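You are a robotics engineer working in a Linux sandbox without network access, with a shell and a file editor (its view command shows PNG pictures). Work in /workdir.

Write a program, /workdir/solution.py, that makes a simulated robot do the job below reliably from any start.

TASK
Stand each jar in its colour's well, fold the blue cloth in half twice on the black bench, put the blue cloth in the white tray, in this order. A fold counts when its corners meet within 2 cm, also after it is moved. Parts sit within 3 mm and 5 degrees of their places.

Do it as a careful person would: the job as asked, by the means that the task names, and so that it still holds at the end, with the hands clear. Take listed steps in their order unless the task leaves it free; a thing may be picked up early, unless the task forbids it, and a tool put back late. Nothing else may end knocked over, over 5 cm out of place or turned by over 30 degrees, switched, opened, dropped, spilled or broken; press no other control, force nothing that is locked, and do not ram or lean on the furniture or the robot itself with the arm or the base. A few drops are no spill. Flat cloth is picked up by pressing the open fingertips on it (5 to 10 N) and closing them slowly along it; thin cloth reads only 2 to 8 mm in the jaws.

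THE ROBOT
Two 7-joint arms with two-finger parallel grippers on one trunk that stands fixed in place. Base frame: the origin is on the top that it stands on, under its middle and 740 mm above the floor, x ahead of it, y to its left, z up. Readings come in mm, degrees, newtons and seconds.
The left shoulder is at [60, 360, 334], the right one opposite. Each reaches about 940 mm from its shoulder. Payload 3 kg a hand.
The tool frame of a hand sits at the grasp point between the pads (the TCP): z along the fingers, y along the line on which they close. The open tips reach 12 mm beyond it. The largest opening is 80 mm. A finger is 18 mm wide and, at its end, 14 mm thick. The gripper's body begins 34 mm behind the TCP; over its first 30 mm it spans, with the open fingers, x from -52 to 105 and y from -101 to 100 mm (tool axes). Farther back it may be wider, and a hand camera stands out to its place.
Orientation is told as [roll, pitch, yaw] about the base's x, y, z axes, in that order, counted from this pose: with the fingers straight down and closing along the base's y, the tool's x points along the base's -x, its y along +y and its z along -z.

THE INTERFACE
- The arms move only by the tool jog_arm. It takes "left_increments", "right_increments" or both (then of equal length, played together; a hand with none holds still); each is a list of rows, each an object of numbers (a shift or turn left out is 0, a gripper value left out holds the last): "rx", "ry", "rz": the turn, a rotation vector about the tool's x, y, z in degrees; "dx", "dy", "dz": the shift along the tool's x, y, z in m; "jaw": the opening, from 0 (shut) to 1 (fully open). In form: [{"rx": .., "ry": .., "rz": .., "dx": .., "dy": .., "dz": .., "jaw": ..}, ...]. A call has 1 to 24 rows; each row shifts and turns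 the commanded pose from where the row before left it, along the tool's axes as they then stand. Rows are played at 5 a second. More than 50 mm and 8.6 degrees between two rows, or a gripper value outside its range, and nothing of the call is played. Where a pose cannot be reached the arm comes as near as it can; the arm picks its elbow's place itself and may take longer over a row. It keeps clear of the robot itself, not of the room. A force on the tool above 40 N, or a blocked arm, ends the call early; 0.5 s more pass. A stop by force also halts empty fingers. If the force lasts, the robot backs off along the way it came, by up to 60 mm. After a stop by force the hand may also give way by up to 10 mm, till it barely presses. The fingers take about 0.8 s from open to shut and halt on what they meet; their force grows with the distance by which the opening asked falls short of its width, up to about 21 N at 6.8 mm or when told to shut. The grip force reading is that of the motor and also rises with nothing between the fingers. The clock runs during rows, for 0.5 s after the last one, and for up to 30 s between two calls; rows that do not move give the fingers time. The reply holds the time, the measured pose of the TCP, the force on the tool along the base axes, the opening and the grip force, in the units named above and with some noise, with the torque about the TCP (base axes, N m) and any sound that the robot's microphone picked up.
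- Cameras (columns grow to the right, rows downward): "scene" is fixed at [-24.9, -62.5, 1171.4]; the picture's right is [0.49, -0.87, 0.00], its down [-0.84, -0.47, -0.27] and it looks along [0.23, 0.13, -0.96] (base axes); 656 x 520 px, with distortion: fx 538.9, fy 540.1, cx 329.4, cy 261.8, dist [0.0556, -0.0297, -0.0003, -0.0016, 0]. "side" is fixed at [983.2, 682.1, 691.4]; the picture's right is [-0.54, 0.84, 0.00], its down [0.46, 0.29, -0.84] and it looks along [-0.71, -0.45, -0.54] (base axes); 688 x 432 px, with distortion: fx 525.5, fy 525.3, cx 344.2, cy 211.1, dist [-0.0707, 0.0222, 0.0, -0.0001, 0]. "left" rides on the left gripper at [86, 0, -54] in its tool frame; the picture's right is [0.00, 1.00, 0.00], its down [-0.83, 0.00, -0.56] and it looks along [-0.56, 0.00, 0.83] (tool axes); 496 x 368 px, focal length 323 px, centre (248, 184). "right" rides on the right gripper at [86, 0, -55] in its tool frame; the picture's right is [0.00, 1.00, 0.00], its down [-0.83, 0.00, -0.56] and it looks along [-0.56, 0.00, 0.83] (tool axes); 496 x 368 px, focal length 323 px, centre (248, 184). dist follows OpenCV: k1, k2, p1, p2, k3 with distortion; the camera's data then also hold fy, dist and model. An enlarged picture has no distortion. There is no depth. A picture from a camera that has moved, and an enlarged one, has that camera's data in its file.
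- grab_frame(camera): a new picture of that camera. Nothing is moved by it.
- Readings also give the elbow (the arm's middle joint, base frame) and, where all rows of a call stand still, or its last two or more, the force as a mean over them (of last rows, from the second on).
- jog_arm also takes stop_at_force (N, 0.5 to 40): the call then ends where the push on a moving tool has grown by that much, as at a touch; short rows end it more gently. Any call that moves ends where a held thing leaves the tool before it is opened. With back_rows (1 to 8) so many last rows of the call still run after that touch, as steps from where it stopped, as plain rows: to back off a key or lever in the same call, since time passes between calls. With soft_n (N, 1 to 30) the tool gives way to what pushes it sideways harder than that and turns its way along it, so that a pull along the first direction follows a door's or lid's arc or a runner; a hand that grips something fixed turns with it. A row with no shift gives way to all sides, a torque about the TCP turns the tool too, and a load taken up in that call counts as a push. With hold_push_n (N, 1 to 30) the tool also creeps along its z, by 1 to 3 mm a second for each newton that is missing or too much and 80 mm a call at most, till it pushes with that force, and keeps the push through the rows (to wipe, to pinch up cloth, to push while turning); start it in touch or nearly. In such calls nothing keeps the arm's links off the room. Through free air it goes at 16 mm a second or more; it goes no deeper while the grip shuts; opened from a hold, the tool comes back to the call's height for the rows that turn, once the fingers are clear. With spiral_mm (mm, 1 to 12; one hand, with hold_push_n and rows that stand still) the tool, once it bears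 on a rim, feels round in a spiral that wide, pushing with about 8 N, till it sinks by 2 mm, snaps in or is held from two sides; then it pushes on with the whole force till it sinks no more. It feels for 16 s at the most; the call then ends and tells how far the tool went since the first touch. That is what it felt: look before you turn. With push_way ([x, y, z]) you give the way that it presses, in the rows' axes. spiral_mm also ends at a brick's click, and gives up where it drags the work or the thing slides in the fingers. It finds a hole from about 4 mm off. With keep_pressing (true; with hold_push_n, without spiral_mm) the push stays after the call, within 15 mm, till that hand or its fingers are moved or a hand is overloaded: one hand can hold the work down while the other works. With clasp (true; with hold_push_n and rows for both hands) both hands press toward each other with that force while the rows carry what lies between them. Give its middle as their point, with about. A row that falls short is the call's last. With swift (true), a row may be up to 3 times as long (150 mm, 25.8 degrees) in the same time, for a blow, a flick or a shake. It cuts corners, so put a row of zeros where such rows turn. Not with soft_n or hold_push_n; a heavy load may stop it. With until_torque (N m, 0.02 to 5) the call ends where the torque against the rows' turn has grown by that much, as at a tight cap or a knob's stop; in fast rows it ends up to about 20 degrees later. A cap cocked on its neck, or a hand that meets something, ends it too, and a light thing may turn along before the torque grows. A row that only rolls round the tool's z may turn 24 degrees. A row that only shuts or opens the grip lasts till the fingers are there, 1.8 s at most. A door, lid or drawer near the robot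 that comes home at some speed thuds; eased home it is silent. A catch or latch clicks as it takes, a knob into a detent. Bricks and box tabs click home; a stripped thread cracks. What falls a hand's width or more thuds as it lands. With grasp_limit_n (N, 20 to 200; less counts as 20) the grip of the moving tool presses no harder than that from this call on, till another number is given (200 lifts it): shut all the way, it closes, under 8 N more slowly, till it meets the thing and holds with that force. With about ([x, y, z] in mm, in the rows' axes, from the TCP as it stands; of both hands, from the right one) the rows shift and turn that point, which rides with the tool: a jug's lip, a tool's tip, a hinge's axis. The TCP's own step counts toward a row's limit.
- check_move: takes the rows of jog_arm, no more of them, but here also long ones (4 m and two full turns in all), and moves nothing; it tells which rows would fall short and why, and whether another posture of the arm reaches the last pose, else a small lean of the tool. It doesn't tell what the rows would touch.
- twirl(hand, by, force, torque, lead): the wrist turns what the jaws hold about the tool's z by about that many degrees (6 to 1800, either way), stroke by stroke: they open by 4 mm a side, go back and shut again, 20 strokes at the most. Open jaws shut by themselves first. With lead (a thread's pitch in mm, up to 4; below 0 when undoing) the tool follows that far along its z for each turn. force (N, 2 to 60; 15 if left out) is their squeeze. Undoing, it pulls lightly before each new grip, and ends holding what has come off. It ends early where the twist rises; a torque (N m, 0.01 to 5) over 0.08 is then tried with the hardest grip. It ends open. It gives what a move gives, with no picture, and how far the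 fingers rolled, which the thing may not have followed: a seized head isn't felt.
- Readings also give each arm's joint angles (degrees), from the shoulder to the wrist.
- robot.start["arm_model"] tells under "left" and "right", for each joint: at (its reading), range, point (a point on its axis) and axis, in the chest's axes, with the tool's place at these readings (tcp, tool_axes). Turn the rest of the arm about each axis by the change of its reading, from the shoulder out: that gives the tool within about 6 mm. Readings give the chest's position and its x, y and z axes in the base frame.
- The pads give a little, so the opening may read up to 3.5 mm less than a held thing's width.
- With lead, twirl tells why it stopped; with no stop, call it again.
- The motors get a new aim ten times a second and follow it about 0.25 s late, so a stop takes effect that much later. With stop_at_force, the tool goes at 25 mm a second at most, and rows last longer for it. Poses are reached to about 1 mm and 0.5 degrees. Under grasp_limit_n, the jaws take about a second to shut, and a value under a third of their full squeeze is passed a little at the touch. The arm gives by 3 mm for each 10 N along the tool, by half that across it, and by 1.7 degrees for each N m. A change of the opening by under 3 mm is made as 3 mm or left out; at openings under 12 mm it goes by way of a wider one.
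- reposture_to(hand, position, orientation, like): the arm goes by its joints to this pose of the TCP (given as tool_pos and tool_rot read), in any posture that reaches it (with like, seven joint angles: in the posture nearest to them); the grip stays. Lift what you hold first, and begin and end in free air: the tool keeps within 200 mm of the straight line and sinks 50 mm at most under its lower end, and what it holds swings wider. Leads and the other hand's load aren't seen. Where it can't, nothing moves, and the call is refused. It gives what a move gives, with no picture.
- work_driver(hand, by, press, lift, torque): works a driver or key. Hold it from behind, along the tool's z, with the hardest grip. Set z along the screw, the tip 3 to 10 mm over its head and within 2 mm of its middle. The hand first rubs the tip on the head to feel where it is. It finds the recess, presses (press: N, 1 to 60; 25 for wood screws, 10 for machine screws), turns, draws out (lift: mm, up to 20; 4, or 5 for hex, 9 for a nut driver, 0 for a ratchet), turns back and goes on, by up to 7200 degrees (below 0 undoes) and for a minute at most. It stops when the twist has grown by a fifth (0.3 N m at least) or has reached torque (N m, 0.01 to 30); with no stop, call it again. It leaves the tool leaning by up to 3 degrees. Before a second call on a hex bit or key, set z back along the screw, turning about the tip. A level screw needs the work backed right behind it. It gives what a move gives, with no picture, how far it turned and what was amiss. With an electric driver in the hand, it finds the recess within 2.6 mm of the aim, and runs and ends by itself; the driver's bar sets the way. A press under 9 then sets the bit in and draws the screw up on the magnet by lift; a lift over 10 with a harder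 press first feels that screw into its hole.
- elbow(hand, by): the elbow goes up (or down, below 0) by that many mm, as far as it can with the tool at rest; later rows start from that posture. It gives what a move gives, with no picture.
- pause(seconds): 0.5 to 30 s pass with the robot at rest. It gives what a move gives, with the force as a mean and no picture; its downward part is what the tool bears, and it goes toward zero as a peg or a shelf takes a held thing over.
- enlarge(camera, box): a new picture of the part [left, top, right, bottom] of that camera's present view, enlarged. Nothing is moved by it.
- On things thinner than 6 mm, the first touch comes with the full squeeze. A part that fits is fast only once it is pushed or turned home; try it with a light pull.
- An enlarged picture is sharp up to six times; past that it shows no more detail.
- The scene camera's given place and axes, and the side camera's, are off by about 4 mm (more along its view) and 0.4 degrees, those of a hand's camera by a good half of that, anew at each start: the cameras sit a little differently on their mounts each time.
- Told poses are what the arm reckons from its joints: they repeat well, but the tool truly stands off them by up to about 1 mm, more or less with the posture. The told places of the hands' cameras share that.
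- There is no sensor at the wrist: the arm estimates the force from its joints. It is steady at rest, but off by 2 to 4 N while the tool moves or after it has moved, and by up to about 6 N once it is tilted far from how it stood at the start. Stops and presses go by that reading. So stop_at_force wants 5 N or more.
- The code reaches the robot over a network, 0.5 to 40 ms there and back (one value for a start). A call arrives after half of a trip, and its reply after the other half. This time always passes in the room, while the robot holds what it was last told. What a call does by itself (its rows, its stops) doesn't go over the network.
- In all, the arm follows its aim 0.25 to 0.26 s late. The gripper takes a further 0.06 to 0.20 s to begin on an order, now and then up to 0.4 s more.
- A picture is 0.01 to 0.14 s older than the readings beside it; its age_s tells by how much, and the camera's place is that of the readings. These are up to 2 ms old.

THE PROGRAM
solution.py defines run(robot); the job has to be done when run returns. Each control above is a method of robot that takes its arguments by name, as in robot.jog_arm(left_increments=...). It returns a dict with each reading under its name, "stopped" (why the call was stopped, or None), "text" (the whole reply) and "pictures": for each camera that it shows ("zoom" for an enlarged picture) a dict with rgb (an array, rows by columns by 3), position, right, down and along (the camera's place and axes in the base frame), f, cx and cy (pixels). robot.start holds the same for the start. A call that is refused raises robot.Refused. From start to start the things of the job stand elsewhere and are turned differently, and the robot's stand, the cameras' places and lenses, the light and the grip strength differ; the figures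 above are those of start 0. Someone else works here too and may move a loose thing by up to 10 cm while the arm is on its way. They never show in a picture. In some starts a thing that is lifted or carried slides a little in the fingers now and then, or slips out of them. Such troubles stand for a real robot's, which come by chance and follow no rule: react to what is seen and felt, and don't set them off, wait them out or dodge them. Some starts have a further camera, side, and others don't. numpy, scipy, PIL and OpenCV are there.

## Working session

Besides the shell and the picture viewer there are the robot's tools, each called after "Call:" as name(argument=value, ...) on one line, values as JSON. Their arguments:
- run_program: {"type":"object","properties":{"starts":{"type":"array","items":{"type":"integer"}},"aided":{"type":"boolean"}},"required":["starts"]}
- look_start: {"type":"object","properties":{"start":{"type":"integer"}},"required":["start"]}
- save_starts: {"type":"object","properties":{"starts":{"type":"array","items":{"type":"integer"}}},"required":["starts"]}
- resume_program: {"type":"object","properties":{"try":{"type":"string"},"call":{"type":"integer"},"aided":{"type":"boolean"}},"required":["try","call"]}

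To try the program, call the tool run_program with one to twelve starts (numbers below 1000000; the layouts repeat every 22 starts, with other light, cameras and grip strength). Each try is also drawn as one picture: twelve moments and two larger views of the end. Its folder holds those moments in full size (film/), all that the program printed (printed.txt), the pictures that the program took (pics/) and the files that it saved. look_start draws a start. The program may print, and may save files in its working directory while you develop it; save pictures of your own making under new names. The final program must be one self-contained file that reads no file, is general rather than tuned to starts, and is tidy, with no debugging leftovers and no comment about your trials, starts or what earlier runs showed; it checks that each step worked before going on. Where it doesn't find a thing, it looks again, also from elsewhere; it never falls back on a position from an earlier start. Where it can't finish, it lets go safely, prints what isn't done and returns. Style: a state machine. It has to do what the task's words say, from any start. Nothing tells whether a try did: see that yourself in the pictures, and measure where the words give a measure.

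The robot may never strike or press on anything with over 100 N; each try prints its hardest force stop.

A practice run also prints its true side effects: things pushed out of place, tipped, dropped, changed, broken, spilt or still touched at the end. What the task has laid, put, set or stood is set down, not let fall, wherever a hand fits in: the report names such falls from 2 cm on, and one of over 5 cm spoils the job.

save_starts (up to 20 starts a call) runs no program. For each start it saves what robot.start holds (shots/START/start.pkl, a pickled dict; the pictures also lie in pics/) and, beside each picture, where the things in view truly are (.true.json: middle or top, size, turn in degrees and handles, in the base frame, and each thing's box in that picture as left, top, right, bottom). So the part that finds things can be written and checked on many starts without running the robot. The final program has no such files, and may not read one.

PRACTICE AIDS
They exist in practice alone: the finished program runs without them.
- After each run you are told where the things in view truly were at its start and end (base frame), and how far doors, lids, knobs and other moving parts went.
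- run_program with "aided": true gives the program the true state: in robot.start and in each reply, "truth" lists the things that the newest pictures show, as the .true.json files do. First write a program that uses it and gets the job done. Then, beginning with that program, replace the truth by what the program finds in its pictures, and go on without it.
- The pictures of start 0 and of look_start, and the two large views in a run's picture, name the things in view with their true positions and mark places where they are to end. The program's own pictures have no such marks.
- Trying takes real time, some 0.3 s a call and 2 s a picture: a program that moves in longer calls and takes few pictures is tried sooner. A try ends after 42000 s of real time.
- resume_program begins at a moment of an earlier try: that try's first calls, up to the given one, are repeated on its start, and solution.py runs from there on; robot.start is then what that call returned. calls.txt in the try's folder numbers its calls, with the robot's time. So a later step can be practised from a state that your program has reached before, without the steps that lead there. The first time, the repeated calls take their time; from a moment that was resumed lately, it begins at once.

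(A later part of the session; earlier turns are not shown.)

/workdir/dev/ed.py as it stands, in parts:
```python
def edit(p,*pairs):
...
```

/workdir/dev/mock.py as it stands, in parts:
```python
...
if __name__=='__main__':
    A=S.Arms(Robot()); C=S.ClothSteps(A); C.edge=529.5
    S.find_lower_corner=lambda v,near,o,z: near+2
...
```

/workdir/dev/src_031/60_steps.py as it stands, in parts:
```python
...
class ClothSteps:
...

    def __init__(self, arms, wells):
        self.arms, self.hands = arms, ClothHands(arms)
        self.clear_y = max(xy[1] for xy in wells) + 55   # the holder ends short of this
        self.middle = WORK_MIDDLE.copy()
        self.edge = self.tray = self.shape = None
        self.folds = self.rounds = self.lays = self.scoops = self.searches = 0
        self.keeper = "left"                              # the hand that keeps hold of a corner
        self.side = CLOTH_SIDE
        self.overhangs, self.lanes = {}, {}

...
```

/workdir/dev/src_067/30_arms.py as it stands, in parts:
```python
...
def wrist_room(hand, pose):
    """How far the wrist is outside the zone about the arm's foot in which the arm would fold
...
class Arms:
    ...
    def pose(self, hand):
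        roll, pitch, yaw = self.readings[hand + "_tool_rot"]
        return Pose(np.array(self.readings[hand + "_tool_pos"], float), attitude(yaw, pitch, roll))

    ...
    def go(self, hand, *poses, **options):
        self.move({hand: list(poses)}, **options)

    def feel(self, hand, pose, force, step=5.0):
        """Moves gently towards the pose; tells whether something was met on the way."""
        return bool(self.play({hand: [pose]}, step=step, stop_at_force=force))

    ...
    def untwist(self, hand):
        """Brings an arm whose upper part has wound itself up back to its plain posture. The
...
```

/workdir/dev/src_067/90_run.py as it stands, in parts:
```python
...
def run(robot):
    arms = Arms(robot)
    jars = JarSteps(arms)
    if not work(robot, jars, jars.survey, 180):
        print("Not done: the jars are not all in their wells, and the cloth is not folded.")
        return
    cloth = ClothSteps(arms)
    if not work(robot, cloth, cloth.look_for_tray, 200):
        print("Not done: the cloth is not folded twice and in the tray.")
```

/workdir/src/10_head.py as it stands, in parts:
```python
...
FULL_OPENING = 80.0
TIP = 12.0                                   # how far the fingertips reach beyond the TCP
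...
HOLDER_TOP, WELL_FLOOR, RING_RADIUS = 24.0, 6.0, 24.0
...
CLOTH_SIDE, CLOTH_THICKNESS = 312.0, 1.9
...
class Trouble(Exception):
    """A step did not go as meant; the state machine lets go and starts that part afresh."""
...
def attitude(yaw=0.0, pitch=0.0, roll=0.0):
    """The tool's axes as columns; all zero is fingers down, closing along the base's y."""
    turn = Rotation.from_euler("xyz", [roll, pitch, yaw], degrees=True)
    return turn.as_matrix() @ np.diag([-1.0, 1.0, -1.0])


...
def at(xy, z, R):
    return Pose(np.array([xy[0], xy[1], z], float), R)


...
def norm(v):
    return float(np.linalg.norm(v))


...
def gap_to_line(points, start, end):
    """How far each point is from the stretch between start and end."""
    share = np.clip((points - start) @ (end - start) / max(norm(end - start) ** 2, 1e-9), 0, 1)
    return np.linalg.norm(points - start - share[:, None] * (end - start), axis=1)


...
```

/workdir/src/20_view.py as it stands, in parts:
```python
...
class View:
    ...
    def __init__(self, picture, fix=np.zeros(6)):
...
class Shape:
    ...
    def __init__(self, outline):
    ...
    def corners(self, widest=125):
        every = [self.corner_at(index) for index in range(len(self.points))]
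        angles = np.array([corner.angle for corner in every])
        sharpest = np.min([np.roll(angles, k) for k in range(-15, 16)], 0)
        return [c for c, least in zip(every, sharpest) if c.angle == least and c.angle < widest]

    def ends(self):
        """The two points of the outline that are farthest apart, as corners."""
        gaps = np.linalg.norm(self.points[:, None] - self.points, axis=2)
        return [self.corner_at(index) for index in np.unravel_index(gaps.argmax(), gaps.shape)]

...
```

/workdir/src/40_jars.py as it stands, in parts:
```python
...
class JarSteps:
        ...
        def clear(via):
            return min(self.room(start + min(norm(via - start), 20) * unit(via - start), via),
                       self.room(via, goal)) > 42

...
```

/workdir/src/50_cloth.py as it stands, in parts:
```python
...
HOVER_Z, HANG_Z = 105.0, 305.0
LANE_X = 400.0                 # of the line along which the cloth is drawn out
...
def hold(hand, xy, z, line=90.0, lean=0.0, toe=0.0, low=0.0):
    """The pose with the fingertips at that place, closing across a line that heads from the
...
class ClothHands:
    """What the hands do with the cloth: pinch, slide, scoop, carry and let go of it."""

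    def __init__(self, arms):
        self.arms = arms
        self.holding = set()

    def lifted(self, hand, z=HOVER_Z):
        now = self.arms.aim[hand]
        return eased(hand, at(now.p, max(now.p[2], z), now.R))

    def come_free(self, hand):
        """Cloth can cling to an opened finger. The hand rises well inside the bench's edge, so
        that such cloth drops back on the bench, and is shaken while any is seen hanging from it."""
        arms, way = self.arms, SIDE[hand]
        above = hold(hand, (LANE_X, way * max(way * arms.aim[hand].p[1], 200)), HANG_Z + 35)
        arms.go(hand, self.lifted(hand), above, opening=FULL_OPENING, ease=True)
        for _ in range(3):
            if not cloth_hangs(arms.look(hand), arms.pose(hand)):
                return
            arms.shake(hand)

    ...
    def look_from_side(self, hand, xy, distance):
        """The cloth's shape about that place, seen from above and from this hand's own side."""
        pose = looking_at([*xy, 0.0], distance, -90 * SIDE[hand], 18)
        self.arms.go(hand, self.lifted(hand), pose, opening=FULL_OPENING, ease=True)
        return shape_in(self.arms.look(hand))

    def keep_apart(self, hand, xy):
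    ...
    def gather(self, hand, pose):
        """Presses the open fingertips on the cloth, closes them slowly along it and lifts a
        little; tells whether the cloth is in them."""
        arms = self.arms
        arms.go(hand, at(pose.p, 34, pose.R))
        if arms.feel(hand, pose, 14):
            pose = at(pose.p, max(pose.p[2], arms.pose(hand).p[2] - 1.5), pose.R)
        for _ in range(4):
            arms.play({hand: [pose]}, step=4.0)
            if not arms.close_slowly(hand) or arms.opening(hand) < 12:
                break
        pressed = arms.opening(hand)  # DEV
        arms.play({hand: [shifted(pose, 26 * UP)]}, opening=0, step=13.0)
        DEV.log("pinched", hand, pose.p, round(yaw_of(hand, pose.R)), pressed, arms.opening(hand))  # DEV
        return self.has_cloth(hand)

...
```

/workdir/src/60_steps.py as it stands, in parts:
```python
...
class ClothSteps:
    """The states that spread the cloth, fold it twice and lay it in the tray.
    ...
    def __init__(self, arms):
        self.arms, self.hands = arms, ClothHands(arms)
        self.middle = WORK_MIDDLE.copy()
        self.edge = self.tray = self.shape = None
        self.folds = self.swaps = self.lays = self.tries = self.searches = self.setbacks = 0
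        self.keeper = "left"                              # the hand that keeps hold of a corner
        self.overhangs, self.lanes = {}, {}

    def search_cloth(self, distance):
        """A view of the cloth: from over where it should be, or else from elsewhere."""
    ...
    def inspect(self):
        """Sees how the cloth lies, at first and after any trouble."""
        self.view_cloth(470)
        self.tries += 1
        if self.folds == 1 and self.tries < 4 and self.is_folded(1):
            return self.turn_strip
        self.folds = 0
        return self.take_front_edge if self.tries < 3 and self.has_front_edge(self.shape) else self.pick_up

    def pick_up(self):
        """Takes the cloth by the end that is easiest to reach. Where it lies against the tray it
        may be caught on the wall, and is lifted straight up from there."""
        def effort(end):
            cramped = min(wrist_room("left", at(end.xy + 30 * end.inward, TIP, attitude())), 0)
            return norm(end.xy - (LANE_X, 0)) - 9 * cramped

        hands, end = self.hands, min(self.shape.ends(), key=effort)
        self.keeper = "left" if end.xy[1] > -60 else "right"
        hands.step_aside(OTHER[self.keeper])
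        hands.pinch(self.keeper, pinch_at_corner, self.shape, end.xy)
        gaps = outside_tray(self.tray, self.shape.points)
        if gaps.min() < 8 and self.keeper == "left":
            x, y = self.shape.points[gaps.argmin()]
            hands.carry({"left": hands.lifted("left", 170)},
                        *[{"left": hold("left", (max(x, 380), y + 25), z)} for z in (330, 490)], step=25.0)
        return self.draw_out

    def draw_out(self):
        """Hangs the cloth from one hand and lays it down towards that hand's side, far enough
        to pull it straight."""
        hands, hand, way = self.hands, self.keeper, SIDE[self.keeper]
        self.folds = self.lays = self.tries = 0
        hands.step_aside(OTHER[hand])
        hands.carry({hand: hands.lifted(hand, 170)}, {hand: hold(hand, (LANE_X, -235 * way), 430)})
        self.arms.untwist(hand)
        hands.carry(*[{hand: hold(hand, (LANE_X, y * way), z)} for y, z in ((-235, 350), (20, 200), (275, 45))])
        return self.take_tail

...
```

```bash
cd /workdir && cat src/20_view.py
```

```text
# ---------------------------------------------------------------- pictures

class View:
    """One picture with its camera; `fix` corrects the camera's told place and axes."""

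    def __init__(self, picture, fix=np.zeros(6)):
        self.picture = picture
        self.rgb = picture["rgb"]
        self.size = np.array(self.rgb.shape[1::-1])
        self.focal = np.array([picture["f"], picture.get("fy", picture["f"])])
        self.middle = np.array([picture["cx"], picture["cy"]]) - 0.5
        self.dist = np.asarray(picture.get("dist", np.zeros(5)), float)
        axes = np.column_stack([picture["right"], picture["down"], picture["along"]])
        self.place = np.asarray(picture["position"], float) + axes @ fix[:3]
        self.axes = axes @ Rotation.from_rotvec(fix[3:], degrees=True).as_matrix()
        self._hsv = None

    def project(self, points):
        local = (np.atleast_2d(points) - self.place) @ self.axes
        flat = local[:, :2] / np.maximum(local[:, 2:], 1e-3)
        if self.dist.any():
            rays = np.column_stack([flat, np.ones(len(flat))])
            flat = cv2.projectPoints(rays, np.zeros(3), np.zeros(3), np.eye(3), self.dist)[0][:, 0]
        return self.middle + self.focal * flat

    def rays(self, pixels):
        flat = (np.atleast_2d(pixels).astype(float) - self.middle) / self.focal
        if self.dist.any():
            flat = cv2.undistortPoints(flat[:, None], np.eye(3), self.dist)[:, 0]
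        return np.column_stack([flat, np.ones(len(flat))]) @ self.axes.T

    def on_level(self, pixels, z):
        """Where the rays through these pixels meet the level plane at height z."""
        rays = self.rays(pixels)
        return self.place + rays * ((z - self.place[2]) / np.minimum(rays[:, 2], -1e-3))[:, None]

    def shows(self, pixels, margin=1.0):
        return np.all((pixels >= margin) & (pixels <= self.size - 1 - margin), axis=-1)

    @property
    def hsv(self):
        """Hue, saturation and value after the colour cast is taken out."""
        if self._hsv is None:
            rgb = cv2.GaussianBlur(self.rgb.astype(np.float32), (0, 0), 0.6)
            pixels = rgb[::3, ::3].reshape(-1, 3)
            high, low = pixels.max(1), pixels.min(1)
            grey = pixels[(high - low < 0.35 * high) & (high > 30) & (high < 235)]
            cast = np.median(grey / grey.mean(1, keepdims=True), 0) if len(grey) > 50 else 1.0
            self._hsv = cv2.cvtColor((rgb / cast / 255).astype(np.float32), cv2.COLOR_RGB2HSV)
        return self._hsv

    def mask(self, colour):
        hue, saturation, value = np.moveaxis(self.hsv, 2, 0)
        near = np.abs(wrapped(hue - HUES[colour])) < 22
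        if colour == "blue":
            return near & (saturation > 0.3) & (saturation * value > 0.05)
        return near & (saturation > 0.22) & (saturation * value > 0.09)

    def has_colour(self, colour, points):
        """Which of these points in space the picture shows in that colour."""
        pixels = self.project(points)
        columns, rows = np.rint(np.clip(pixels, 0, self.size - 1)).astype(int).T
        return self.mask(colour)[rows, columns] & self.shows(pixels)

    def outlines(self, colour, least=12):
        mask = cv2.morphologyEx(self.mask(colour).astype(np.uint8), cv2.MORPH_CLOSE, np.ones((3, 3)))
        found, _ = cv2.findContours(mask, cv2.RETR_EXTERNAL, cv2.CHAIN_APPROX_NONE)
        return [c[:, 0].astype(float) for c in found if len(c) >= least]

    def value_at(self, points):
        pixels = self.project(points)
        pixels = np.rint(pixels[self.shows(pixels)]).astype(int)
        return self.hsv[pixels[:, 1], pixels[:, 0]]

    def brightness_map(self, xs, ys, z):
        """The brightness on a level grid, rows by x; NaN where it is out of view or blue."""
        grid = np.array(np.meshgrid(xs, ys, [z], indexing="ij")).reshape(3, -1).T
        pixels = np.float32(self.project(grid)).reshape(len(xs), len(ys), 2)
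        brightness = np.where(self.mask("blue"), np.float32("nan"), self.hsv[..., 2])
        return cv2.remap(brightness, pixels, None, cv2.INTER_LINEAR, borderValue=math.nan)


FAN = np.array([towards(a) for a in range(0, 360, 10)])


def fit_outline(view, outline, model, guess, extra=lambda q: ()):
    """Fits a convex shape, model(parameters) -> points, to an outline by its extent in all
    directions; extra(parameters) gives further errors to keep small. Returns the parameters
    and the misfit in mm that most directions stay within."""
    reach = outline @ FAN.T
    free = view.shows(outline[reach.argmax(0)])
    if free.sum() < len(FAN) / 2:
        return np.asarray(guess, float), math.inf
    seen = reach.max(0)[free]
    scale = norm(model(guess).mean(0) - view.place) / view.focal[0]

    def misfit(q):
        bleed = 0.6 + 1.4 * math.tanh(q[-1])  # of the colour past the true edge, in pixels
        gaps = (view.project(model(q[:-1])) @ FAN[free].T).max(0) + bleed - seen
        return np.concatenate([gaps * scale, extra(q[:-1]), [0.3 * q[-1]]])

    fit = least_squares(misfit, [*guess, 0.0], loss="cauchy", f_scale=0.5 + 0.5 * scale, max_nfev=30)
    return fit.x[:-1], float(np.percentile(np.abs(fit.fun[:len(seen)]), 75)) / max(1.0, scale)


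def trimmed(outline, size):
    """The outline without its thin parts, such as a label that adjoins a lid in the picture."""
    mask = cv2.fillPoly(np.zeros(size[::-1], np.uint8), [np.int32(outline)], 1)
    depth = cv2.distanceTransform(mask, cv2.DIST_L2, 5)
    radius = 0.7 * depth.max()
    body = cv2.distanceTransform(np.uint8(depth <= radius), cv2.DIST_L2, 5) <= radius + 1
    found, _ = cv2.findContours(mask * body, cv2.RETR_EXTERNAL, cv2.CHAIN_APPROX_NONE)
    return max(found, key=len)[:, 0].astype(float)


def best_fit(view, colour, height, model, tolerance, trim=False):
    """The place of the patch of that colour that fits model(xy) best, or None."""
    best, outlines = None, view.outlines(colour)
    for outline in [trimmed(outline, view.size) for outline in outlines] if trim else outlines:
        xy, misfit = fit_outline(view, outline, model, view.on_level(outline, height).mean(0)[:2])
        if misfit < tolerance:
            best, tolerance = xy, misfit
    return best


def lid_points(top, axis=UP):
    return np.vstack([circle(top, LID_RADIUS - 0.6, axis), circle(top - axis, LID_RADIUS, axis),
                      circle(top - LID_HEIGHT * axis, LID_RADIUS, axis)])


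def find_ring(view, colour):
    """The middle of that colour's well, or None."""
    return best_fit(view, colour, HOLDER_TOP, lambda xy: circle([*xy, HOLDER_TOP], RING_RADIUS), 0.7)


def find_lid(view, colour, near=None):
    """The axis of that colour's jar if it stands upright on the bench, or None. Near a place
    where it is expected, it is also told from things of its colour behind it."""
    def lid(xy):
        return lid_points(np.array([*xy, JAR_HEIGHT]))

    xy = best_fit(view, colour, JAR_HEIGHT, lid, 1.2)
    if xy is not None or near is None:
        return xy
    xy = best_fit(view, colour, JAR_HEIGHT, lid, 1.2, trim=True)
    return xy if xy is not None and norm(xy - near) < 15 else None


def find_lying_jar(view, colour):
    """The middle of that colour's lid and the heading from the jar's foot to it, or None: a jar
    on its side shows as a band of colour with a white body to one side."""
    body, flanks = (np.array([(back, way * aside) for back in range(10, 35, 4) for aside in asides
                              for way in (1, -1)]) for asides in ((3, 8, 13), (20, 24)))
    best, least = None, 0.55
    for outline in view.outlines(colour):
        centre, sides, _ = cv2.minAreaRect(np.float32(view.on_level(outline, LID_RADIUS)[:, :2]))
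        if not 28 < max(sides) < 48:
            continue

        def whiteness(marks, angle):
            xy = centre - marks @ np.array([towards(angle), towards(angle + 90)])
            _, saturation, value = view.value_at(np.insert(xy, 2, LID_RADIUS, axis=1)).T
            return np.sum((saturation < 0.25) & (value > 0.6 * np.percentile(view.hsv[::4, ::4, 2], 99.8))) / len(xy)

        angles = np.arange(0.0, 360.0, 4.0)
        scores = np.array([whiteness(body, a) - 0.7 * whiteness(flanks, a) for a in angles])
        if scores.max() > least:
            least = scores.max()
            best = np.array(centre), heading(sum(map(towards, angles[scores > least - 0.1])))
    return best


def find_lying_lid(view, colour, axis):
    """The middle of that colour's lid if its jar lies with that heading from foot to lid."""
    along = np.append(towards(axis), 0.0)
    return best_fit(view, colour, LID_RADIUS,
                    lambda xy: lid_points([*xy, LID_RADIUS] + LID_HEIGHT / 2 * along, along), 4.0)


def find_seated_jar(view, colour):
    """The middle of that colour's well if that colour's lid stands over it, else None."""
    def lid(xy):
        return lid_points(np.array([*xy, WELL_FLOOR + JAR_HEIGHT]))

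    xy = best_fit(view, colour, HOLDER_TOP,
                  lambda xy: np.vstack([lid(xy), circle([*xy, HOLDER_TOP], RING_RADIUS)]), 1.2)
    if xy is None:
        return None
    hole = view.value_at(np.vstack([circle([*xy, HOLDER_TOP], r) for r in (6, 12)]))[:, 2]
    ring = view.value_at(circle([*xy, HOLDER_TOP], RING_RADIUS - 2.5))[:, 2]
    return xy if len(hole) and np.percentile(hole, 25) > 0.5 * np.median(ring) else None


def find_lid_on_holder(views, colour, well):
    """The middle of that colour's lid if it is above the holder's top near that well, however
    it is tilted: the space that has its colour in all views but one. Else None."""
    grid = np.mgrid[-36:37:2.0, -36:37:2.0, 8:56:2.0].reshape(3, -1).T
    grid = grid[np.hypot(*grid.T[:2]) < 35] + [*well, HOLDER_TOP]
    votes = sum((view.has_colour(colour, grid) for view in views), np.zeros(len(grid)))
    lid = grid[votes >= max(len(views) - 1, 3)]
    DEV.log("carved", len(views), len(lid), lid.mean(0) if len(lid) else None)  # DEV
    return lid.mean(0) if len(lid) > 250 else None


def sink_in_fingers(view, colour, pose):
    """How far that colour's jar has slid down in the fingers, told by its lid's lower edge."""
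    sinks = np.arange(0.0, 18.0, 0.5)
    depths = JAR_GRIP_Z - JAR_HEIGHT + LID_HEIGHT + 2.0 + sinks  # the colour bleeds by about 2 mm
    line = pose.p + LID_RADIUS * pose.R[:, 0] + depths[:, None] * pose.R[:, 2]
    return float(sinks[view.has_colour(colour, line)].max(initial=0.0))


def foot_offset(view, pose, drop):
    """How far the foot of the jar in the fingers, `drop` below the TCP, stands off the TCP's
    plumb line. It is told by the white body's end against the dark; None if none is seen."""
    near = unit(np.append((view.place - pose.p)[:2], 0.0))
    spans = np.arange(FOOT_RADIUS - 16, FOOT_RADIUS + 12, 0.1)
    edges = []
    for aside in (-3.0, 0.0, 3.0):
        line = pose.p - drop * UP + aside * np.cross(UP, near) + spans[:, None] * near
        _, saturation, value = view.value_at(line).T
        white = value * (1 - saturation)
        dark = np.flatnonzero(white < 0.55 * np.median(white[:30]))
        if len(white) == len(spans) and len(dark) and dark[0] > 30:
            edges.append(spans[dark[0]] - math.sqrt(FOOT_RADIUS ** 2 - aside ** 2))
    return float(np.median(edges)) * near[:2] if len(edges) > 1 else None


def calibrated(pictures):
    """The correction of a hand's camera that makes its views of the wells agree."""
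    sightings = []
    for picture in pictures:
        view = View(picture)
        for colour in JAR_COLOURS:
            xy = find_ring(view, colour)
            if xy is not None and view.shows(view.project(circle([*xy, HOLDER_TOP], RING_RADIUS))).all():
                sightings.append((colour, picture, xy, view.project([*xy, HOLDER_TOP])))
    colours = sorted({s[0] for s in sightings})
    if len(sightings) < len(colours) + 4:
        return None

    def misfit(q):
        wells = dict(zip(colours, q[6:].reshape(-1, 2)))
        gaps = [View(picture, q[:6]).on_level(pixel, HOLDER_TOP)[0, :2] - wells[colour]
                for colour, picture, _, pixel in sightings]
        return np.concatenate([np.ravel(gaps) / 0.3, q[:3] / (2.0, 2.0, 3.5), q[3:6] / 0.35])

    guess = [np.mean([s[2] for s in sightings if s[0] == c], 0) for c in colours]
    fit = least_squares(misfit, np.concatenate([np.zeros(6), *guess]))
    return fit.x[:6] if np.abs(fit.fun).max() < 6 else None


def find_cloth(view, z=CLOTH_THICKNESS):
    """The outline of the largest blue thing, carried onto that level, or None."""
    outlines = [view.on_level(o, z)[:, :2] for o in view.outlines("blue", 60)]
    outlines = [o for o in outlines if np.abs(o.mean(0) - WORK_MIDDLE).max() < 600 and area(o) > 900]
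    return max(outlines, key=area, default=None)


def cloth_hangs(view, pose):
    """Whether cloth hangs from the raised fingers: there is blue about them, in front of a part
    of the bench that is too far off for cloth that they have just let go of."""
    rows, columns = np.nonzero(view.mask("blue"))
    pixels = np.column_stack([columns, rows])[rows > view.project(pose.p + 2 * TIP * pose.R[:, 2])[0, 1]]
    reach = np.linalg.norm(view.on_level(pixels, 0.0)[:, :2] - pose.p[:2], axis=1)
    DEV.log("hangs?", len(reach), np.sum(reach > 1.42 * CLOTH_SIDE))  # DEV
    return np.sum(reach > 1.42 * CLOTH_SIDE) > 150


def find_bench_edge(view):
    """The x of the bench's front edge, seen from above it as a step in brightness, or None."""
    xs = view.place[0] + np.arange(20.0, 220.0, 0.5)
    seen = view.brightness_map(xs, view.place[1] + np.arange(-300.0, 300.0, 4.0), 0.0)
    steps = np.log((seen[8:] + 0.02) / (seen[:-8] + 0.02))
    rows = np.isfinite(steps).sum(1) > 20
    profile = np.zeros(len(steps))
    profile[rows] = np.abs(np.nanmedian(steps[rows], 1))
    peak = (np.abs(np.arange(len(profile)) - profile.argmax()) < 12) & (profile > 0.5 * profile.max())
    return float(np.average(xs[4:-4][peak], weights=profile[peak])) if profile.max() > 0.12 else None


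Tray = namedtuple("Tray", "middle turn")


def find_tray(view, about):
    """The white square near that place whose rim stands out from the bench all round, or None."""
    marks = np.arange(-420.0, 421.0, 4.0)
    seen = view.brightness_map(about[0] + marks, about[1] + marks, TRAY_RIM)
    known = np.isfinite(seen)
    if known.sum() < 2000:
        return None
    dark, bright = np.percentile(seen[known], (8, 95))
    white = np.float32(np.where(known, np.sign(seen - (0.55 * dark + 0.45 * bright)), 0))
    x, y = np.meshgrid(*[np.arange(-200.0, 201.0, 4.0)] * 2, indexing="ij")
    best, least = None, 0.5
    for turn in np.arange(0.0, 90.0, 2.0):
        c, s = towards(turn)
        out = np.maximum(np.abs(c * x + s * y), np.abs(c * y - s * x)) - TRAY_SIDE / 2
        rim, round_it = (out < 0) & (out > -30), (out > 0) & (out < 20)
        score = cv2.filter2D(white, -1, np.float32(rim / rim.sum() - round_it / round_it.sum()) / 2,
                             borderType=cv2.BORDER_CONSTANT)
        if score.max() > least:
            best, least = Tray(about + marks[list(np.unravel_index(score.argmax(), score.shape))], turn), score.max()
    DEV.log("tray", best, least)  # DEV
    return best


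def outside_tray(tray, points):
    """How far each point lies outside the tray's rim; below zero within it."""
    axes = np.column_stack([towards(tray.turn), towards(tray.turn + 90)])
    return np.abs((points - tray.middle) @ axes).max(-1) - TRAY_SIDE / 2


def cloth_borders(view, z):
    """All points of the borders of what is blue, carried onto that level."""
    return np.vstack([np.zeros((0, 2)), *(view.on_level(o, z)[:, :2] for o in view.outlines("blue", 40))])


def find_lower_corner(view, near, outward, z):
    """The corner of the cloth on the bench that lies near that place and points that way, given
    as the signs of x and y; None if it is not seen."""
    points = (cloth_borders(view, z) - near) * outward
    points = points[np.abs(points).max(1) < 70]
    if len(points) < 30:
        return None
    tip = points[points.sum(1).argmax()]
    reaches = []
    for axis in (0, 1):
        strips = np.floor((tip - points)[:, 1 - axis] / 6)
        reaches.append([points[strips == k, axis].max() for k in range(5) if (strips == k).any()])
    return near + outward * np.array([np.median(r) for r in reaches]) if min(map(len, reaches)) > 2 else None


def find_side(view, near, way):
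    """The y of the cloth's side that lies near that place and faces that way, or None."""
    back, out = ((cloth_borders(view, CLOTH_THICKNESS / 2) - near) * [-1, way]).T
    strips = [out[(np.floor(back / 6) == k) & (np.abs(out) < 18)] for k in range(5)]
    reaches = [strip.max() for strip in strips if len(strip)]
    return near[1] + way * float(np.median(reaches)) if len(reaches) > 3 else None


Corner = namedtuple("Corner", "index xy inward angle")


class Shape:
    """The cloth's outline on the bench, as evenly spaced points going anticlockwise."""
    SPACING = 2.0

    def __init__(self, outline):
        if cv2.contourArea(np.float32(outline), oriented=True) < 0:
            outline = outline[::-1]
        smooth = sum(np.roll(outline, k, 0) for k in range(-2, 3)) / 5
        closed = np.vstack([smooth, smooth[:1]])
        run = np.append(0, np.cumsum(np.linalg.norm(np.diff(closed, axis=0), axis=1)))
        marks = np.arange(0, run[-1], self.SPACING)
        self.points = np.column_stack([np.interp(marks, run, c) for c in closed.T])
        self.area = area(self.points)
        middle, sides, self.turn = cv2.minAreaRect(np.float32(self.points))
        self.middle, self.sides = np.array(middle), np.array(sides)

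    def stretch(self, index, length):
        """The points from that one on for that length; backwards if it is negative."""
        steps = np.arange(int(abs(length) / self.SPACING) + 1) * int(np.sign(length))
        return self.points[(index + steps) % len(self.points)]

    def corner_at(self, index):
        xy = self.points[index]
        ahead, back = (unit(self.stretch(index, way)[-8:].mean(0) - xy) for way in (44, -44))
        angle = (heading(back) - heading(ahead)) % 360
        return Corner(index, xy, towards(heading(ahead) + angle / 2), angle)

    def corners(self, widest=125):
        every = [self.corner_at(index) for index in range(len(self.points))]
        angles = np.array([corner.angle for corner in every])
        sharpest = np.min([np.roll(angles, k) for k in range(-15, 16)], 0)
        return [c for c, least in zip(every, sharpest) if c.angle == least and c.angle < widest]

    def ends(self):
        """The two points of the outline that are farthest apart, as corners."""
        gaps = np.linalg.norm(self.points[:, None] - self.points, axis=2)
        return [self.corner_at(index) for index in np.unravel_index(gaps.argmax(), gaps.shape)]

    def nearest(self, xy):
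        return int(np.linalg.norm(self.points - xy, axis=1).argmin())

    def farthest(self, direction):
        return int((self.points @ direction).argmax())

    def side(self, first, second):
        """The points from one index on to the other."""
        return self.stretch(first, (second - first) % len(self.points) * self.SPACING)

    def box(self):
        """The indices of the corners of a cloth that lies square to the bench: front right,
        front left, back left and back right."""
        return [self.farthest(towards(angle)) for angle in (-45, 45, 135, -135)]

    def box_corners(self):
        """Those corners, as the meeting points of the sides' last stretches."""
        return np.array([self.inset(index, 1, 0.0, 0.0)[0] for index in self.box()])

    def inset(self, index, way, first, second):
        """The point so far inside the two sides that leave a corner, that way and the other,
        and the direction of the second side."""
        lines = [line_through(self.stretch(index, sense * 70)[4:]) for sense in (way, -way)]
        inward = np.array([sense * left_of(line[1]) for sense, line in zip((way, -way), lines)])
        depths = [normal @ line[0] + depth for normal, line, depth in zip(inward, lines, (first, second))]
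        return np.linalg.lstsq(inward, depths, rcond=None)[0], lines[1][1]
```

```bash
cd /workdir && python3 - <<'E'
import sys; sys.path.insert(0,'dev')
from ed import edit
edit('60_steps.py',
('''    def __init__(self, arms):
        self.arms, self.hands = arms, ClothHands(arms)
''','''    def __init__(self, arms, wells):
        self.arms, self.hands = arms, ClothHands(arms)
        self.holder = [end(wells, key=lambda xy: xy[1]) for end in (min, max)]
'''),
('''        self.overhangs, self.lanes = {}, {}
''','''        self.overhangs, self.lanes = {}, {}
        self.missed = []                                  # where the cloth did not come up
'''),
('self.tries < 3 and self.has_front_edge','self.tries < 5 and self.has_front_edge'),
(('''        """Takes the cloth by the end that is easiest''','''        self.keeper = "left" if end.xy[1]'''),
'''        """Takes the cloth by the end that is easiest to reach and clear of the jars; after a
        miss, by another end or corner. Where it lies against the tray it may be caught on the
        wall, and is lifted straight up from there."""
        def effort(end):
            cramped = min(wrist_room("left", at(end.xy + 30 * end.inward, TIP, attitude())), 0)
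            crowded = min(gap_to_line(end.xy[None], *self.holder)[0] - 130, 0)
            misses = sum(norm(end.xy - xy) < 40 for xy in self.missed)
            return norm(end.xy - (LANE_X, 0)) - 9 * (cramped + crowded) + 150 * misses

        hands = self.hands
        end = min(self.shape.ends() + (self.shape.corners(150) if self.missed else []), key=effort)
        self.missed.append(end.xy)
'''),
('''        self.folds = self.lays = self.tries = 0
        hands.step_aside''','''        self.folds = self.lays = self.tries = 0
        self.missed.clear()
        hands.step_aside'''),
)
edit('50_cloth.py',
('''        arms.go(hand, at(pose.p, 34, pose.R))
        if arms.feel(hand, pose, 14):
''','''        arms.go(hand, at(pose.p, HOLDER_TOP + TIP + 12, pose.R))
        if arms.feel(hand, pose, 14):
            if arms.pose(hand).p[2] > HOLDER_TOP + TIP - 6:
                raise Trouble("the fingers have met something beside the cloth")
'''),
('above = hold(hand, (LANE_X, way * max(way * arms.aim[hand].p[1], 200)), HANG_Z + 35)','above = hold(hand, (LANE_X + 15, way * max(way * arms.aim[hand].p[1], 200)), HANG_Z + 15)'),
('''        self.arms.go(hand, self.lifted(hand), pose, opening=FULL_OPENING, ease=True)
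        return shape_in''','''        self.arms.go(hand, self.lifted(hand), pose, opening=FULL_OPENING, ease=True)
        self.arms.untwist(hand)
        return shape_in'''))
edit('20_view.py',('1.42 * CLOTH_SIDE) > 150','1.42 * CLOTH_SIDE) > 800'))
edit('90_run.py',('cloth = ClothSteps(arms)','cloth = ClothSteps(arms, jars.wells.values())'))
s=open('dev/mock.py').read().replace('S.ClothSteps(A)','S.ClothSteps(A,[np.array([196.,-30]),np.array([196.,-210])])'); open('dev/mock.py','w').write(s)
E
python3 dev/build.py && python3 dev/mock.py && echo ok; cat dev/lib.py; ls dev; ls runs | tail -30; grep -h "pinched" runs/07[01]_*/log.txt | head -5; grep -h "untwist" runs/0[67]*/log.txt | cut -c1-150 | head -40
```

```text
ok
import glob,pickle,sys,types
import numpy as np
class _N:
    truth={}
    def __getattr__(s,k): return lambda *a,**k: None
S=types.ModuleType('S'); S.DEV=_N()
exec(compile(''.join(open(f).read() for f in sorted(glob.glob('/workdir/src/*.py'))),'src','exec'),S.__dict__)
def pics(run):
    out=[]
    with open(run+'/pics.pkl','rb') as f:
        while True:
            try: out.append(pickle.load(f))
            except Exception: return out
def view(d): return S.View(d['pic'],d['fix'])
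import json,cv2
def filepic(run,k):
    f=glob.glob(f'/workdir/runs/{run}/pics/{int(k):03d}_*.png')[0]
    p=json.load(open(f[:-3]+'json')); p['rgb']=cv2.imread(f)[...,::-1].copy(); return p
def pose_of(p):
    A=np.column_stack([p['right'],p['down'],p['along']]); c,s=np.cos(np.radians(34)),np.sin(np.radians(34))
    T=np.array([[0,1,0],[-c,0,-s],[-s,0,c]]).T; R=A@T.T
    return S.Pose(np.array(p['position'])-R@S.CAMERA_PLACE,R)
__pycache__
base.py
build.py
cfg.json
cfg.py
devlog.py
ed.py
f.sh
final_045.py
final_067.py
kit.py
l.sh
layers.py
lib.py
lower.py
mock.py
mont.py
old_cloth.py
p.py
q.py
s.sh
show.sh
src_031
src_035
src_036
src_038
src_041
src_043
src_063
src_067
t.sh
t_askew.py
t_cal.py
t_cal2.py
t_col.py
t_edge.py
t_edge2.py
t_held.py
t_lid.py
t_lid2.py
t_sink.py
t_sink2.py
t_tray.py
tops.py
v.sh
w.py
w2.py
x1.py
x10.py
x11.py
x12.py
x13.py
x14.py
x15.py
x16.py
x2.py
x3.py
x4.py
x5.py
x6.py
x7.py
x8.py
x9.py
z.py
064_start91
065_start91
066_start91
067_start100
067_start101
067_start102
067_start103
067_start104
067_start105
067_start113
067_start95
067_start96
067_start97
067_start98
067_start99
068_start102
069_start102
070_start102
071_start101
071_start103
071_start105
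071_start106
071_start107
071_start108
071_start109
071_start110
071_start111
071_start112
071_start114
071_start115
pinched left [291.1 107.3  12.7] -126 4.0 4.0
pinched right [308.6  15.8  12.3] 124 7.0 6.8
pinched left [353.9  53.8  13. ] -97 5.6 3.1
pinched right [430.5 -15.   12.3] 41 2.5 2.5
pinched right [434.6  22.5  12.3] 148 0.0 0.0
untwisted left [-5.9, 16.4, 41.5, 104.7, 9.1, 90.7, 35.2] [38.82229965184039, 0, 0, 135, 0, 45, 38.82229965184039]
untwisted right [55.3, 12.6, 2.2, 87.2, -0.8, 80.2, -32.7] [57.114978323010604, 0, 0, 135, 0, 45, -33.084847143975566]
untwisted right [58.6, 25.9, 2.1, 66.4, -1.0, 88.2, -29.6] [60.061244392893386, 0, 0, 135, 0, 45, -29.93770840211225]
untwisted left [59.1, 25.6, 1.7, 66.7, -0.9, 87.8, -29.3] [60.249937315884964, 0, 0, 135, 0, 45, -29.650062684115042]
untwisted left [-13.5, -13.8, -1.3, 129.6, -0.3, 64.2, -104.6] [-14.756465215425603, 0, 0, 135, 0, 45, -104.7564652154256]
untwisted left [60.9, 25.3, -0.8, 67.4, 0.4, 87.3, -30.0] [60.25511870305778, 0, 0, 135, 0, 45, -29.744881296942218]
untwisted right [-13.7, -13.3, -0.9, 129.2, -0.3, 64.1, -104.6] [-14.577934997740673, 0, 0, 135, 0, 45, -104.87758593064979]
untwisted left [-50.8, -16.8, 28.3, 124.8, -6.3, 101.0, -25.1] [-26.221323590123806, 0, 0, 135, 0, 45, -26.033451701307573]
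untwisted left [8.3, 4.9, 17.7, 110.5, 13.1, 95.6, 24.0] [32.20804513114887, 0, 0, 135, 0, 45, 32.20804513114887]
untwisted right [-28.7, -12.1, -0.6, 122.2, 0.3, 69.9, -29.6] [-29.167613379577798, 0, 0, 135, 0, 45, -29.167613379577798]
untwisted right [58.7, 25.5, 2.2, 67.2, -0.9, 87.4, -29.7] [60.25511870305778, 0, 0, 135, 0, 45, -29.744881296942218]
untwisted right [-12.9, -13.4, -1.4, 129.3, -0.6, 64.0, -104.0] [-14.409462605325238, 0, 0, 135, 0, 45, -104.40981167082117]
untwisted left [-11.5, 11.1, 49.1, 101.5, 12.3, 98.4, 37.7] [41.71829974512982, 0, 0, 135, 0, 45, 41.71829974512982]
untwisted left [-5.2, 11.5, 42.7, 106.0, 12.6, 92.7, 36.4] [42.07333264221121, 0, 0, 135, 0, 45, 42.07333264221121]
untwisted right [-14.1, -13.4, -0.3, 129.3, -0.3, 63.9, -104.3] [-14.429752249755778, 0, 0, 135, 0, 45, -104.5297522497558]
untwisted left [59.1, 25.5, 1.9, 67.2, -1.2, 87.3, -28.9] [60.43454339088144, 0, 0, 135, 0, 45, -29.565805676209514]
untwisted right [-13.6, -13.5, -1.0, 129.5, -0.1, 64.1, -104.5] [-14.620873988631656, 0, 0, 135, 0, 45, -104.62087398863166]
untwisted left [34.1, 1.5, -6.8, 114.4, 15.0, 94.7, 24.3] [34.41582953504695, 0, 0, 135, 0, 45, 34.31582953504696]
untwisted right [-29.3, -11.7, 0.2, 121.6, 0.1, 70.7, -29.1] [-29.167613379577798, 0, 0, 135, 0, 45, -29.167613379577798]
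untwisted left [58.8, 26.1, 2.2, 66.2, -1.2, 88.2, -29.0] [60.205441191317156, 0, 0, 135, 0, 45, -29.494558808682832]
untwisted right [58.8, 25.9, 2.0, 66.6, -1.1, 87.7, -29.2] [60.18681337347441, 0, 0, 135, 0, 45, -29.71301209351178]
untwisted right [-14.4, -13.5, -0.3, 129.2, 0.3, 64.8, -104.9] [-14.62087398863165, 0, 0, 135, 0, 45, -104.62087398863164]
untwisted left [-14.1, -13.8, -0.7, 129.6, -0.3, 64.2, -104.8] [-14.859090753743097, 0, 0, 135, 0, 45, -104.85909075374309]
untwisted right [58.7, 25.6, 2.4, 66.8, -0.9, 87.8, -29.0] [60.25511870305778, 0, 0, 135, 0, 45, -29.744881296942218]
untwisted right [-13.3, -13.7, -1.3, 129.5, -0.5, 64.0, -104.4] [-14.620873988631656, 0, 0, 135, 0, 45, -104.62087398863166]
untwisted left [-12.9, 9.6, 49.2, 103.1, 13.2, 97.9, 36.6] [41.151890797234095, 0, 0, 135, 0, 45, 41.151890797234095]
untwisted left [-4.5, 10.0, 40.7, 107.1, 13.2, 93.1, 34.7] [41.25939954408768, 0, 0, 135, 0, 45, 41.25939954408768]
untwisted right [-29.8, -11.9, 0.5, 121.6, 0.3, 70.5, -29.4] [-29.167613379577798, 0, 0, 135, 0, 45, -29.167613379577798]
untwisted left [59.0, 25.6, 1.8, 66.9, -1.0, 87.8, -29.4] [60.25511870305778, 0, 0, 135, 0, 45, -29.744881296942218]
untwisted right [58.9, 23.8, 2.1, 69.7, -1.0, 85.8, -29.5] [60.36350500935875, 0, 0, 135, 0, 45, -30.034924187137435]
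untwisted left [-51.0, -16.5, 28.4, 124.9, -6.4, 100.6, -24.9] [-26.48642757388047, 0, 0, 135, 0, 45, -26.48642757388047]
untwisted left [7.5, 4.2, 18.4, 111.5, 13.1, 96.0, 24.2] [31.89409339107296, 0, 0, 135, 0, 45, 31.981099677941945]
untwisted right [-28.8, -12.0, -0.3, 121.9, -0.3, 70.1, -29.1] [-29.167613379577798, 0, 0, 135, 0, 45, -29.167613379577798]
untwisted left [58.9, 25.7, 2.1, 66.6, -1.2, 88.1, -29.3] [60.25511870305778, 0, 0, 135, 0, 45, -29.744881296942218]
untwisted left [40.9, 1.6, -13.6, 114.4, 15.0, 94.9, 24.3] [34.41251279600515, 0, 0, 135, 0, 45, 34.25702831426582]
untwisted right [-13.4, -13.6, -0.9, 129.7, -0.7, 63.7, -103.9] [-14.620873988631656, 0, 0, 135, 0, 45, -104.62087398863166]
untwisted left [58.9, 25.4, 1.8, 67.2, -0.6, 87.7, -29.7] [60.130495126859515, 0, 0, 135, 0, 45, -29.869504873140485]
untwisted right [58.9, 25.8, 2.1, 66.4, -0.9, 88.0, -29.3] [60.25511870305778, 0, 0, 135, 0, 45, -29.744881296942218]
untwisted right [-13.6, -13.5, -1.1, 129.5, 0.1, 64.1, -105.0] [-14.620873988631656, 0, 0, 135, 0, 45, -104.62087398863166]
untwisted right [-13.7, -13.2, -0.8, 129.0, -0.1, 64.6, -104.5] [-14.620873988631656, 0, 0, 135, 0, 45, -104.62087398863166]
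```

```bash
cd /workdir && cat dev/devlog.py; grep -n -A12 "STATE take_tail" runs/071_start110/log.txt | cut -c1-220 | head -60
```

```text
import pickle, time, numpy as np
from scipy.spatial.transform import Rotation as _R
_M=pickle.load(open('/workdir/shots/0/start.pkl','rb'))['arm_model']
def skeleton(h,q):
    m=_M[h]; P=np.array(m['point']+[m['tcp']],float); Ax=np.array(m['axis'],float)
    for j in range(7):
        r=_R.from_rotvec(Ax[j]/np.linalg.norm(Ax[j])*(q[j]-m['at'][j]),degrees=True).as_matrix()
        P[j+1:]=(P[j+1:]-P[j])@r.T+P[j]; Ax[j+1:]=Ax[j+1:]@r.T
    P[:,2]+=334; d=(P[7]-P[6])/np.linalg.norm(P[7]-P[6])
    pts=[P[0]-[0,0,300],P[0],P[2],P[3],P[4],P[7]-207*d,P[7]-100*d]
    return np.vstack([np.linspace(a,b,12) for a,b in zip(pts,pts[1:])])
class _Dev:
    def __init__(s):
        s.f=open('log.txt','w',buffering=1); s.n=0; s.limit=1300; s.t=time.time(); s.truth={}; s.pk=open('pics.pkl','wb')
    def log(s,*a):
        with np.printoptions(precision=1,suppress=True,linewidth=200): print(*a,file=s.f)
    def reply(s,arms,r):
        t=time.time(); L=arms.readings
        for h in ('left','right'):
            q=np.radians(L[h+'_joint angles']); x=60+316*np.sin(q[1])*np.cos(q[0])
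            if x<-120 or q[3]>np.radians(172): s.log('WARN posture',h,round(x),L[h+'_joint angles'],L[h+'_tool_pos'])
        a,b=(skeleton(h,L[h+'_joint angles']) for h in ('left','right')); D=np.linalg.norm(a[:,None]-b,axis=2)
        if D.min()<165: s.log('WARN arms',round(D.min()),np.array(np.unravel_index(D.argmin(),D.shape))/12)
        s.log('  t%.1f (%.0fs)'%(L['clock'],t-s.t),*[f"{h[0].upper()} {np.round(L[h+'_tool_pos']).astype(int).tolist()}{np.round(L[h+'_tool_rot']).astype(int).tolist()} F{np.round(L[h+'_wrist_force']).astype(int).tolist()} o{L[h+'_opening']} q{np.round(L[h+'_joint angles']).astype(int).tolist()}".replace(', ',',') for h in ('left','right')],r['stopped'] or '', *[f'{k}={r[k]}' for k in r if not k.startswith(('left_','right_','chest','clock','text','pictures','stopped','truth','left joints','right joints','stops so'))]); s.text=r['text']; s.t=t
    def picture(s,arms,cam,r):
        for t in r.get('truth',[]): s.truth[t['name']]=t
        pickle.dump(dict(cam=cam,pic=r['pictures'][cam],fix=arms.fix.get(cam,np.zeros(6)),truth=r.get('truth'),read={k:v for k,v in arms.readings.items() if k.startswith(('left_','right_','clock'))}),s.pk); s.pk.flush()
        c=[t for t in r.get('truth',[]) if 'cloth' in t['name']]
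        new=c and c[0]['own_corners']!=getattr(s,'oc',0); s.oc=c[0]['own_corners'] if c else 0
        s.log('  pic',s.n,cam,*([np.array(c[0]['own_corners']).astype(int).tolist(),c[0]['top_z'],c[0]['lies_open']] if new else [])); s.n+=1
    def snap(s,arms):
        cam='side' if 'side' in arms.robot.start['pictures'] else 'scene'
        s.picture(arms,cam,arms.robot.grab_frame(camera=cam))
DEV=_Dev()
164:STATE take_tail
165-  t153.9 (29s) L [402,274,57][0,0,-90] F[-1,0,1] o3.4 q[-117,-13,142,161,44,12,-107] R [399,-60,248][0,18,90] F[1,2,-1] o80.0 q[6,-4,40,134,-12,62,-38] 
166-  pic 30 right
167-trails 319.32976009153344
168-  t155.9 (17s) L [402,274,57][0,0,-90] F[-1,0,1] o3.4 q[-117,-13,142,161,44,12,-107] R [363,20,106][0,0,102] F[1,0,1] o46.0 q[8,19,40,139,-25,29,-33] 
169-  pic 31 right
170-  t156.9 (8s) L [402,274,57][0,0,-90] F[-1,0,2] o3.4 q[-117,-13,142,161,44,12,-107] R [365,22,34][0,0,99] F[0,0,0] o46.0 q[18,30,27,136,-38,21,-20] 
171-  t158.4 (13s) L [402,274,57][0,0,-90] F[-1,0,2] o3.4 q[-117,-13,142,161,44,12,-107] R [366,22,16][0,0,99] F[0,-2,9] o45.8 q[21,32,24,134,-41,20,-18] 
172-  t159.1 (9s) L [402,274,57][0,0,-90] F[-1,0,2] o3.4 q[-117,-13,142,161,44,12,-107] R [366,22,16][-1,0,99] F[0,-2,8] o45.8 q[21,32,24,134,-41,20,-18] 
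173-  t167.1 (81s) L [402,274,57][0,0,-90] F[-1,0,1] o3.4 q[-117,-13,142,161,44,12,-107] R [367,22,16][0,0,99] F[2,0,8] o4.4 q[21,32,24,134,-41,20,-18] 
174-  t168.7 (15s) L [402,274,57][0,0,-90] F[-1,0,1] o3.4 q[-117,-13,142,161,44,12,-107] R [365,22,37][0,0,99] F[2,0,-1] o3.8 q[18,29,28,136,-37,22,-21] 
175-pinched right [365.3  20.6  12.3] 99 4.4 3.8
176-STATE lay_in
--
227:STATE take_tail
228-  t241.9 (20s) L [400,58,249][0,18,-90] F[-1,2,2] o80.0 q[-29,-10,74,133,-4,62,-44] R [402,-274,55][0,0,90] F[1,1,0] o2.5 q[29,10,-11,163,15,8,-87] 
229-  pic 38 left
230-trails 311.6321840435481
231-  t244.4 (19s) L [414,-36,104][0,0,-43] F[0,1,0] o46.0 q[-1,29,47,129,-37,36,31] R [402,-274,55][0,0,90] F[-1,0,-1] o2.5 q[29,10,-11,163,15,8,-87] 
232-  pic 39 left
233-  t245.4 (9s) L [418,-39,34][0,0,-35] F[-1,1,3] o46.0 q[8,38,36,125,-46,30,44] R [402,-274,55][0,0,90] F[0,1,-1] o2.5 q[29,10,-11,163,15,8,-87] 
234-  t246.9 (11s) L [419,-39,15][0,0,-35] F[-3,2,9] o46.0 q[10,40,34,124,-48,29,45] R [402,-274,55][0,0,90] F[0,1,-1] o2.5 q[29,10,-11,163,15,8,-87] 
235-  t247.7 (5s) L [419,-39,15][0,0,-35] F[-3,2,9] o46.0 q[10,40,34,124,-48,28,45] R [402,-274,55][0,0,90] F[0,1,-1] o2.5 q[29,10,-11,163,15,8,-87] 
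236-  t253.3 (49s) L [419,-40,15][0,0,-36] F[-2,2,10] o11.8 q[10,40,34,124,-47,29,45] R [402,-274,55][0,0,90] F[0,1,-1] o2.5 q[29,10,-11,163,15,8,-87] 
237-  t254.2 (11s) L [418,-38,38][0,0,-36] F[-1,2,1] o11.5 q[8,37,36,126,-45,31,43] R [402,-274,55][0,0,90] F[0,1,-1] o2.5 q[29,10,-11,163,15,8,-87] 
238-pinched left [418.9 -38.   12.3] -35 11.8 11.5
239-STATE lay_in
--
295:STATE take_tail
296-  t331.4 (33s) L [400,58,249][0,18,-90] F[0,1,1] o79.6 q[4,-4,41,133,-12,63,-38] R [399,-276,60][0,0,90] F[-1,0,0] o2.5 q[34,8,-16,164,14,9,-86] 
297-  pic 47 left
298-trails 339.3724711380051
299-  t334.4 (28s) L [434,-14,105][0,0,-163] F[-2,1,2] o45.6 q[1,26,42,130,-32,34,-96] R [399,-276,60][0,0,90] F[-1,0,0] o2.5 q[34,8,-16,164,14,9,-86] 
300-  pic 48 left
301-  t336.1 (16s) L [434,-14,34][0,0,-162] F[-1,1,3] o45.6 q[8,36,32,127,-42,28,-88] R [399,-276,60][0,0,90] F[0,-1,0] o2.5 q[34,8,-16,164,14,9,-86] 
302-  t337.6 (15s) L [435,-14,15][0,0,-161] F[-2,0,7] o45.6 q[10,38,30,126,-44,26,-86] R [399,-276,60][0,0,90] F[0,0,0] o2.5 q[34,8,-16,164,14,9,-86] 
303-  t338.3 (8s) L [435,-14,15][0,0,-161] F[-3,0,8] o45.6 q[10,38,30,126,-44,26,-86] R [399,-276,60][0,0,90] F[0,0,0] o2.5 q[34,8,-16,164,14,9,-86] 
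304-  t342.2 (44s) L [435,-14,15][0,0,-161] F[0,1,7] o8.6 q[10,38,30,126,-44,26,-86] R [399,-276,60][0,0,90] F[0,0,0] o2.5 q[34,8,-16,164,14,9,-86] 
305-  t343.1 (12s) L [434,-14,38][0,0,-161] F[-1,0,2] o2.1 q[8,35,33,128,-41,28,-88] R [399,-276,60][0,0,90] F[0,0,-1] o2.5 q[34,8,-16,164,14,9,-86] 
306-pinched left [433.9 -13.7  12.3] -161 8.6 2.1
307-STATE lay_in
```

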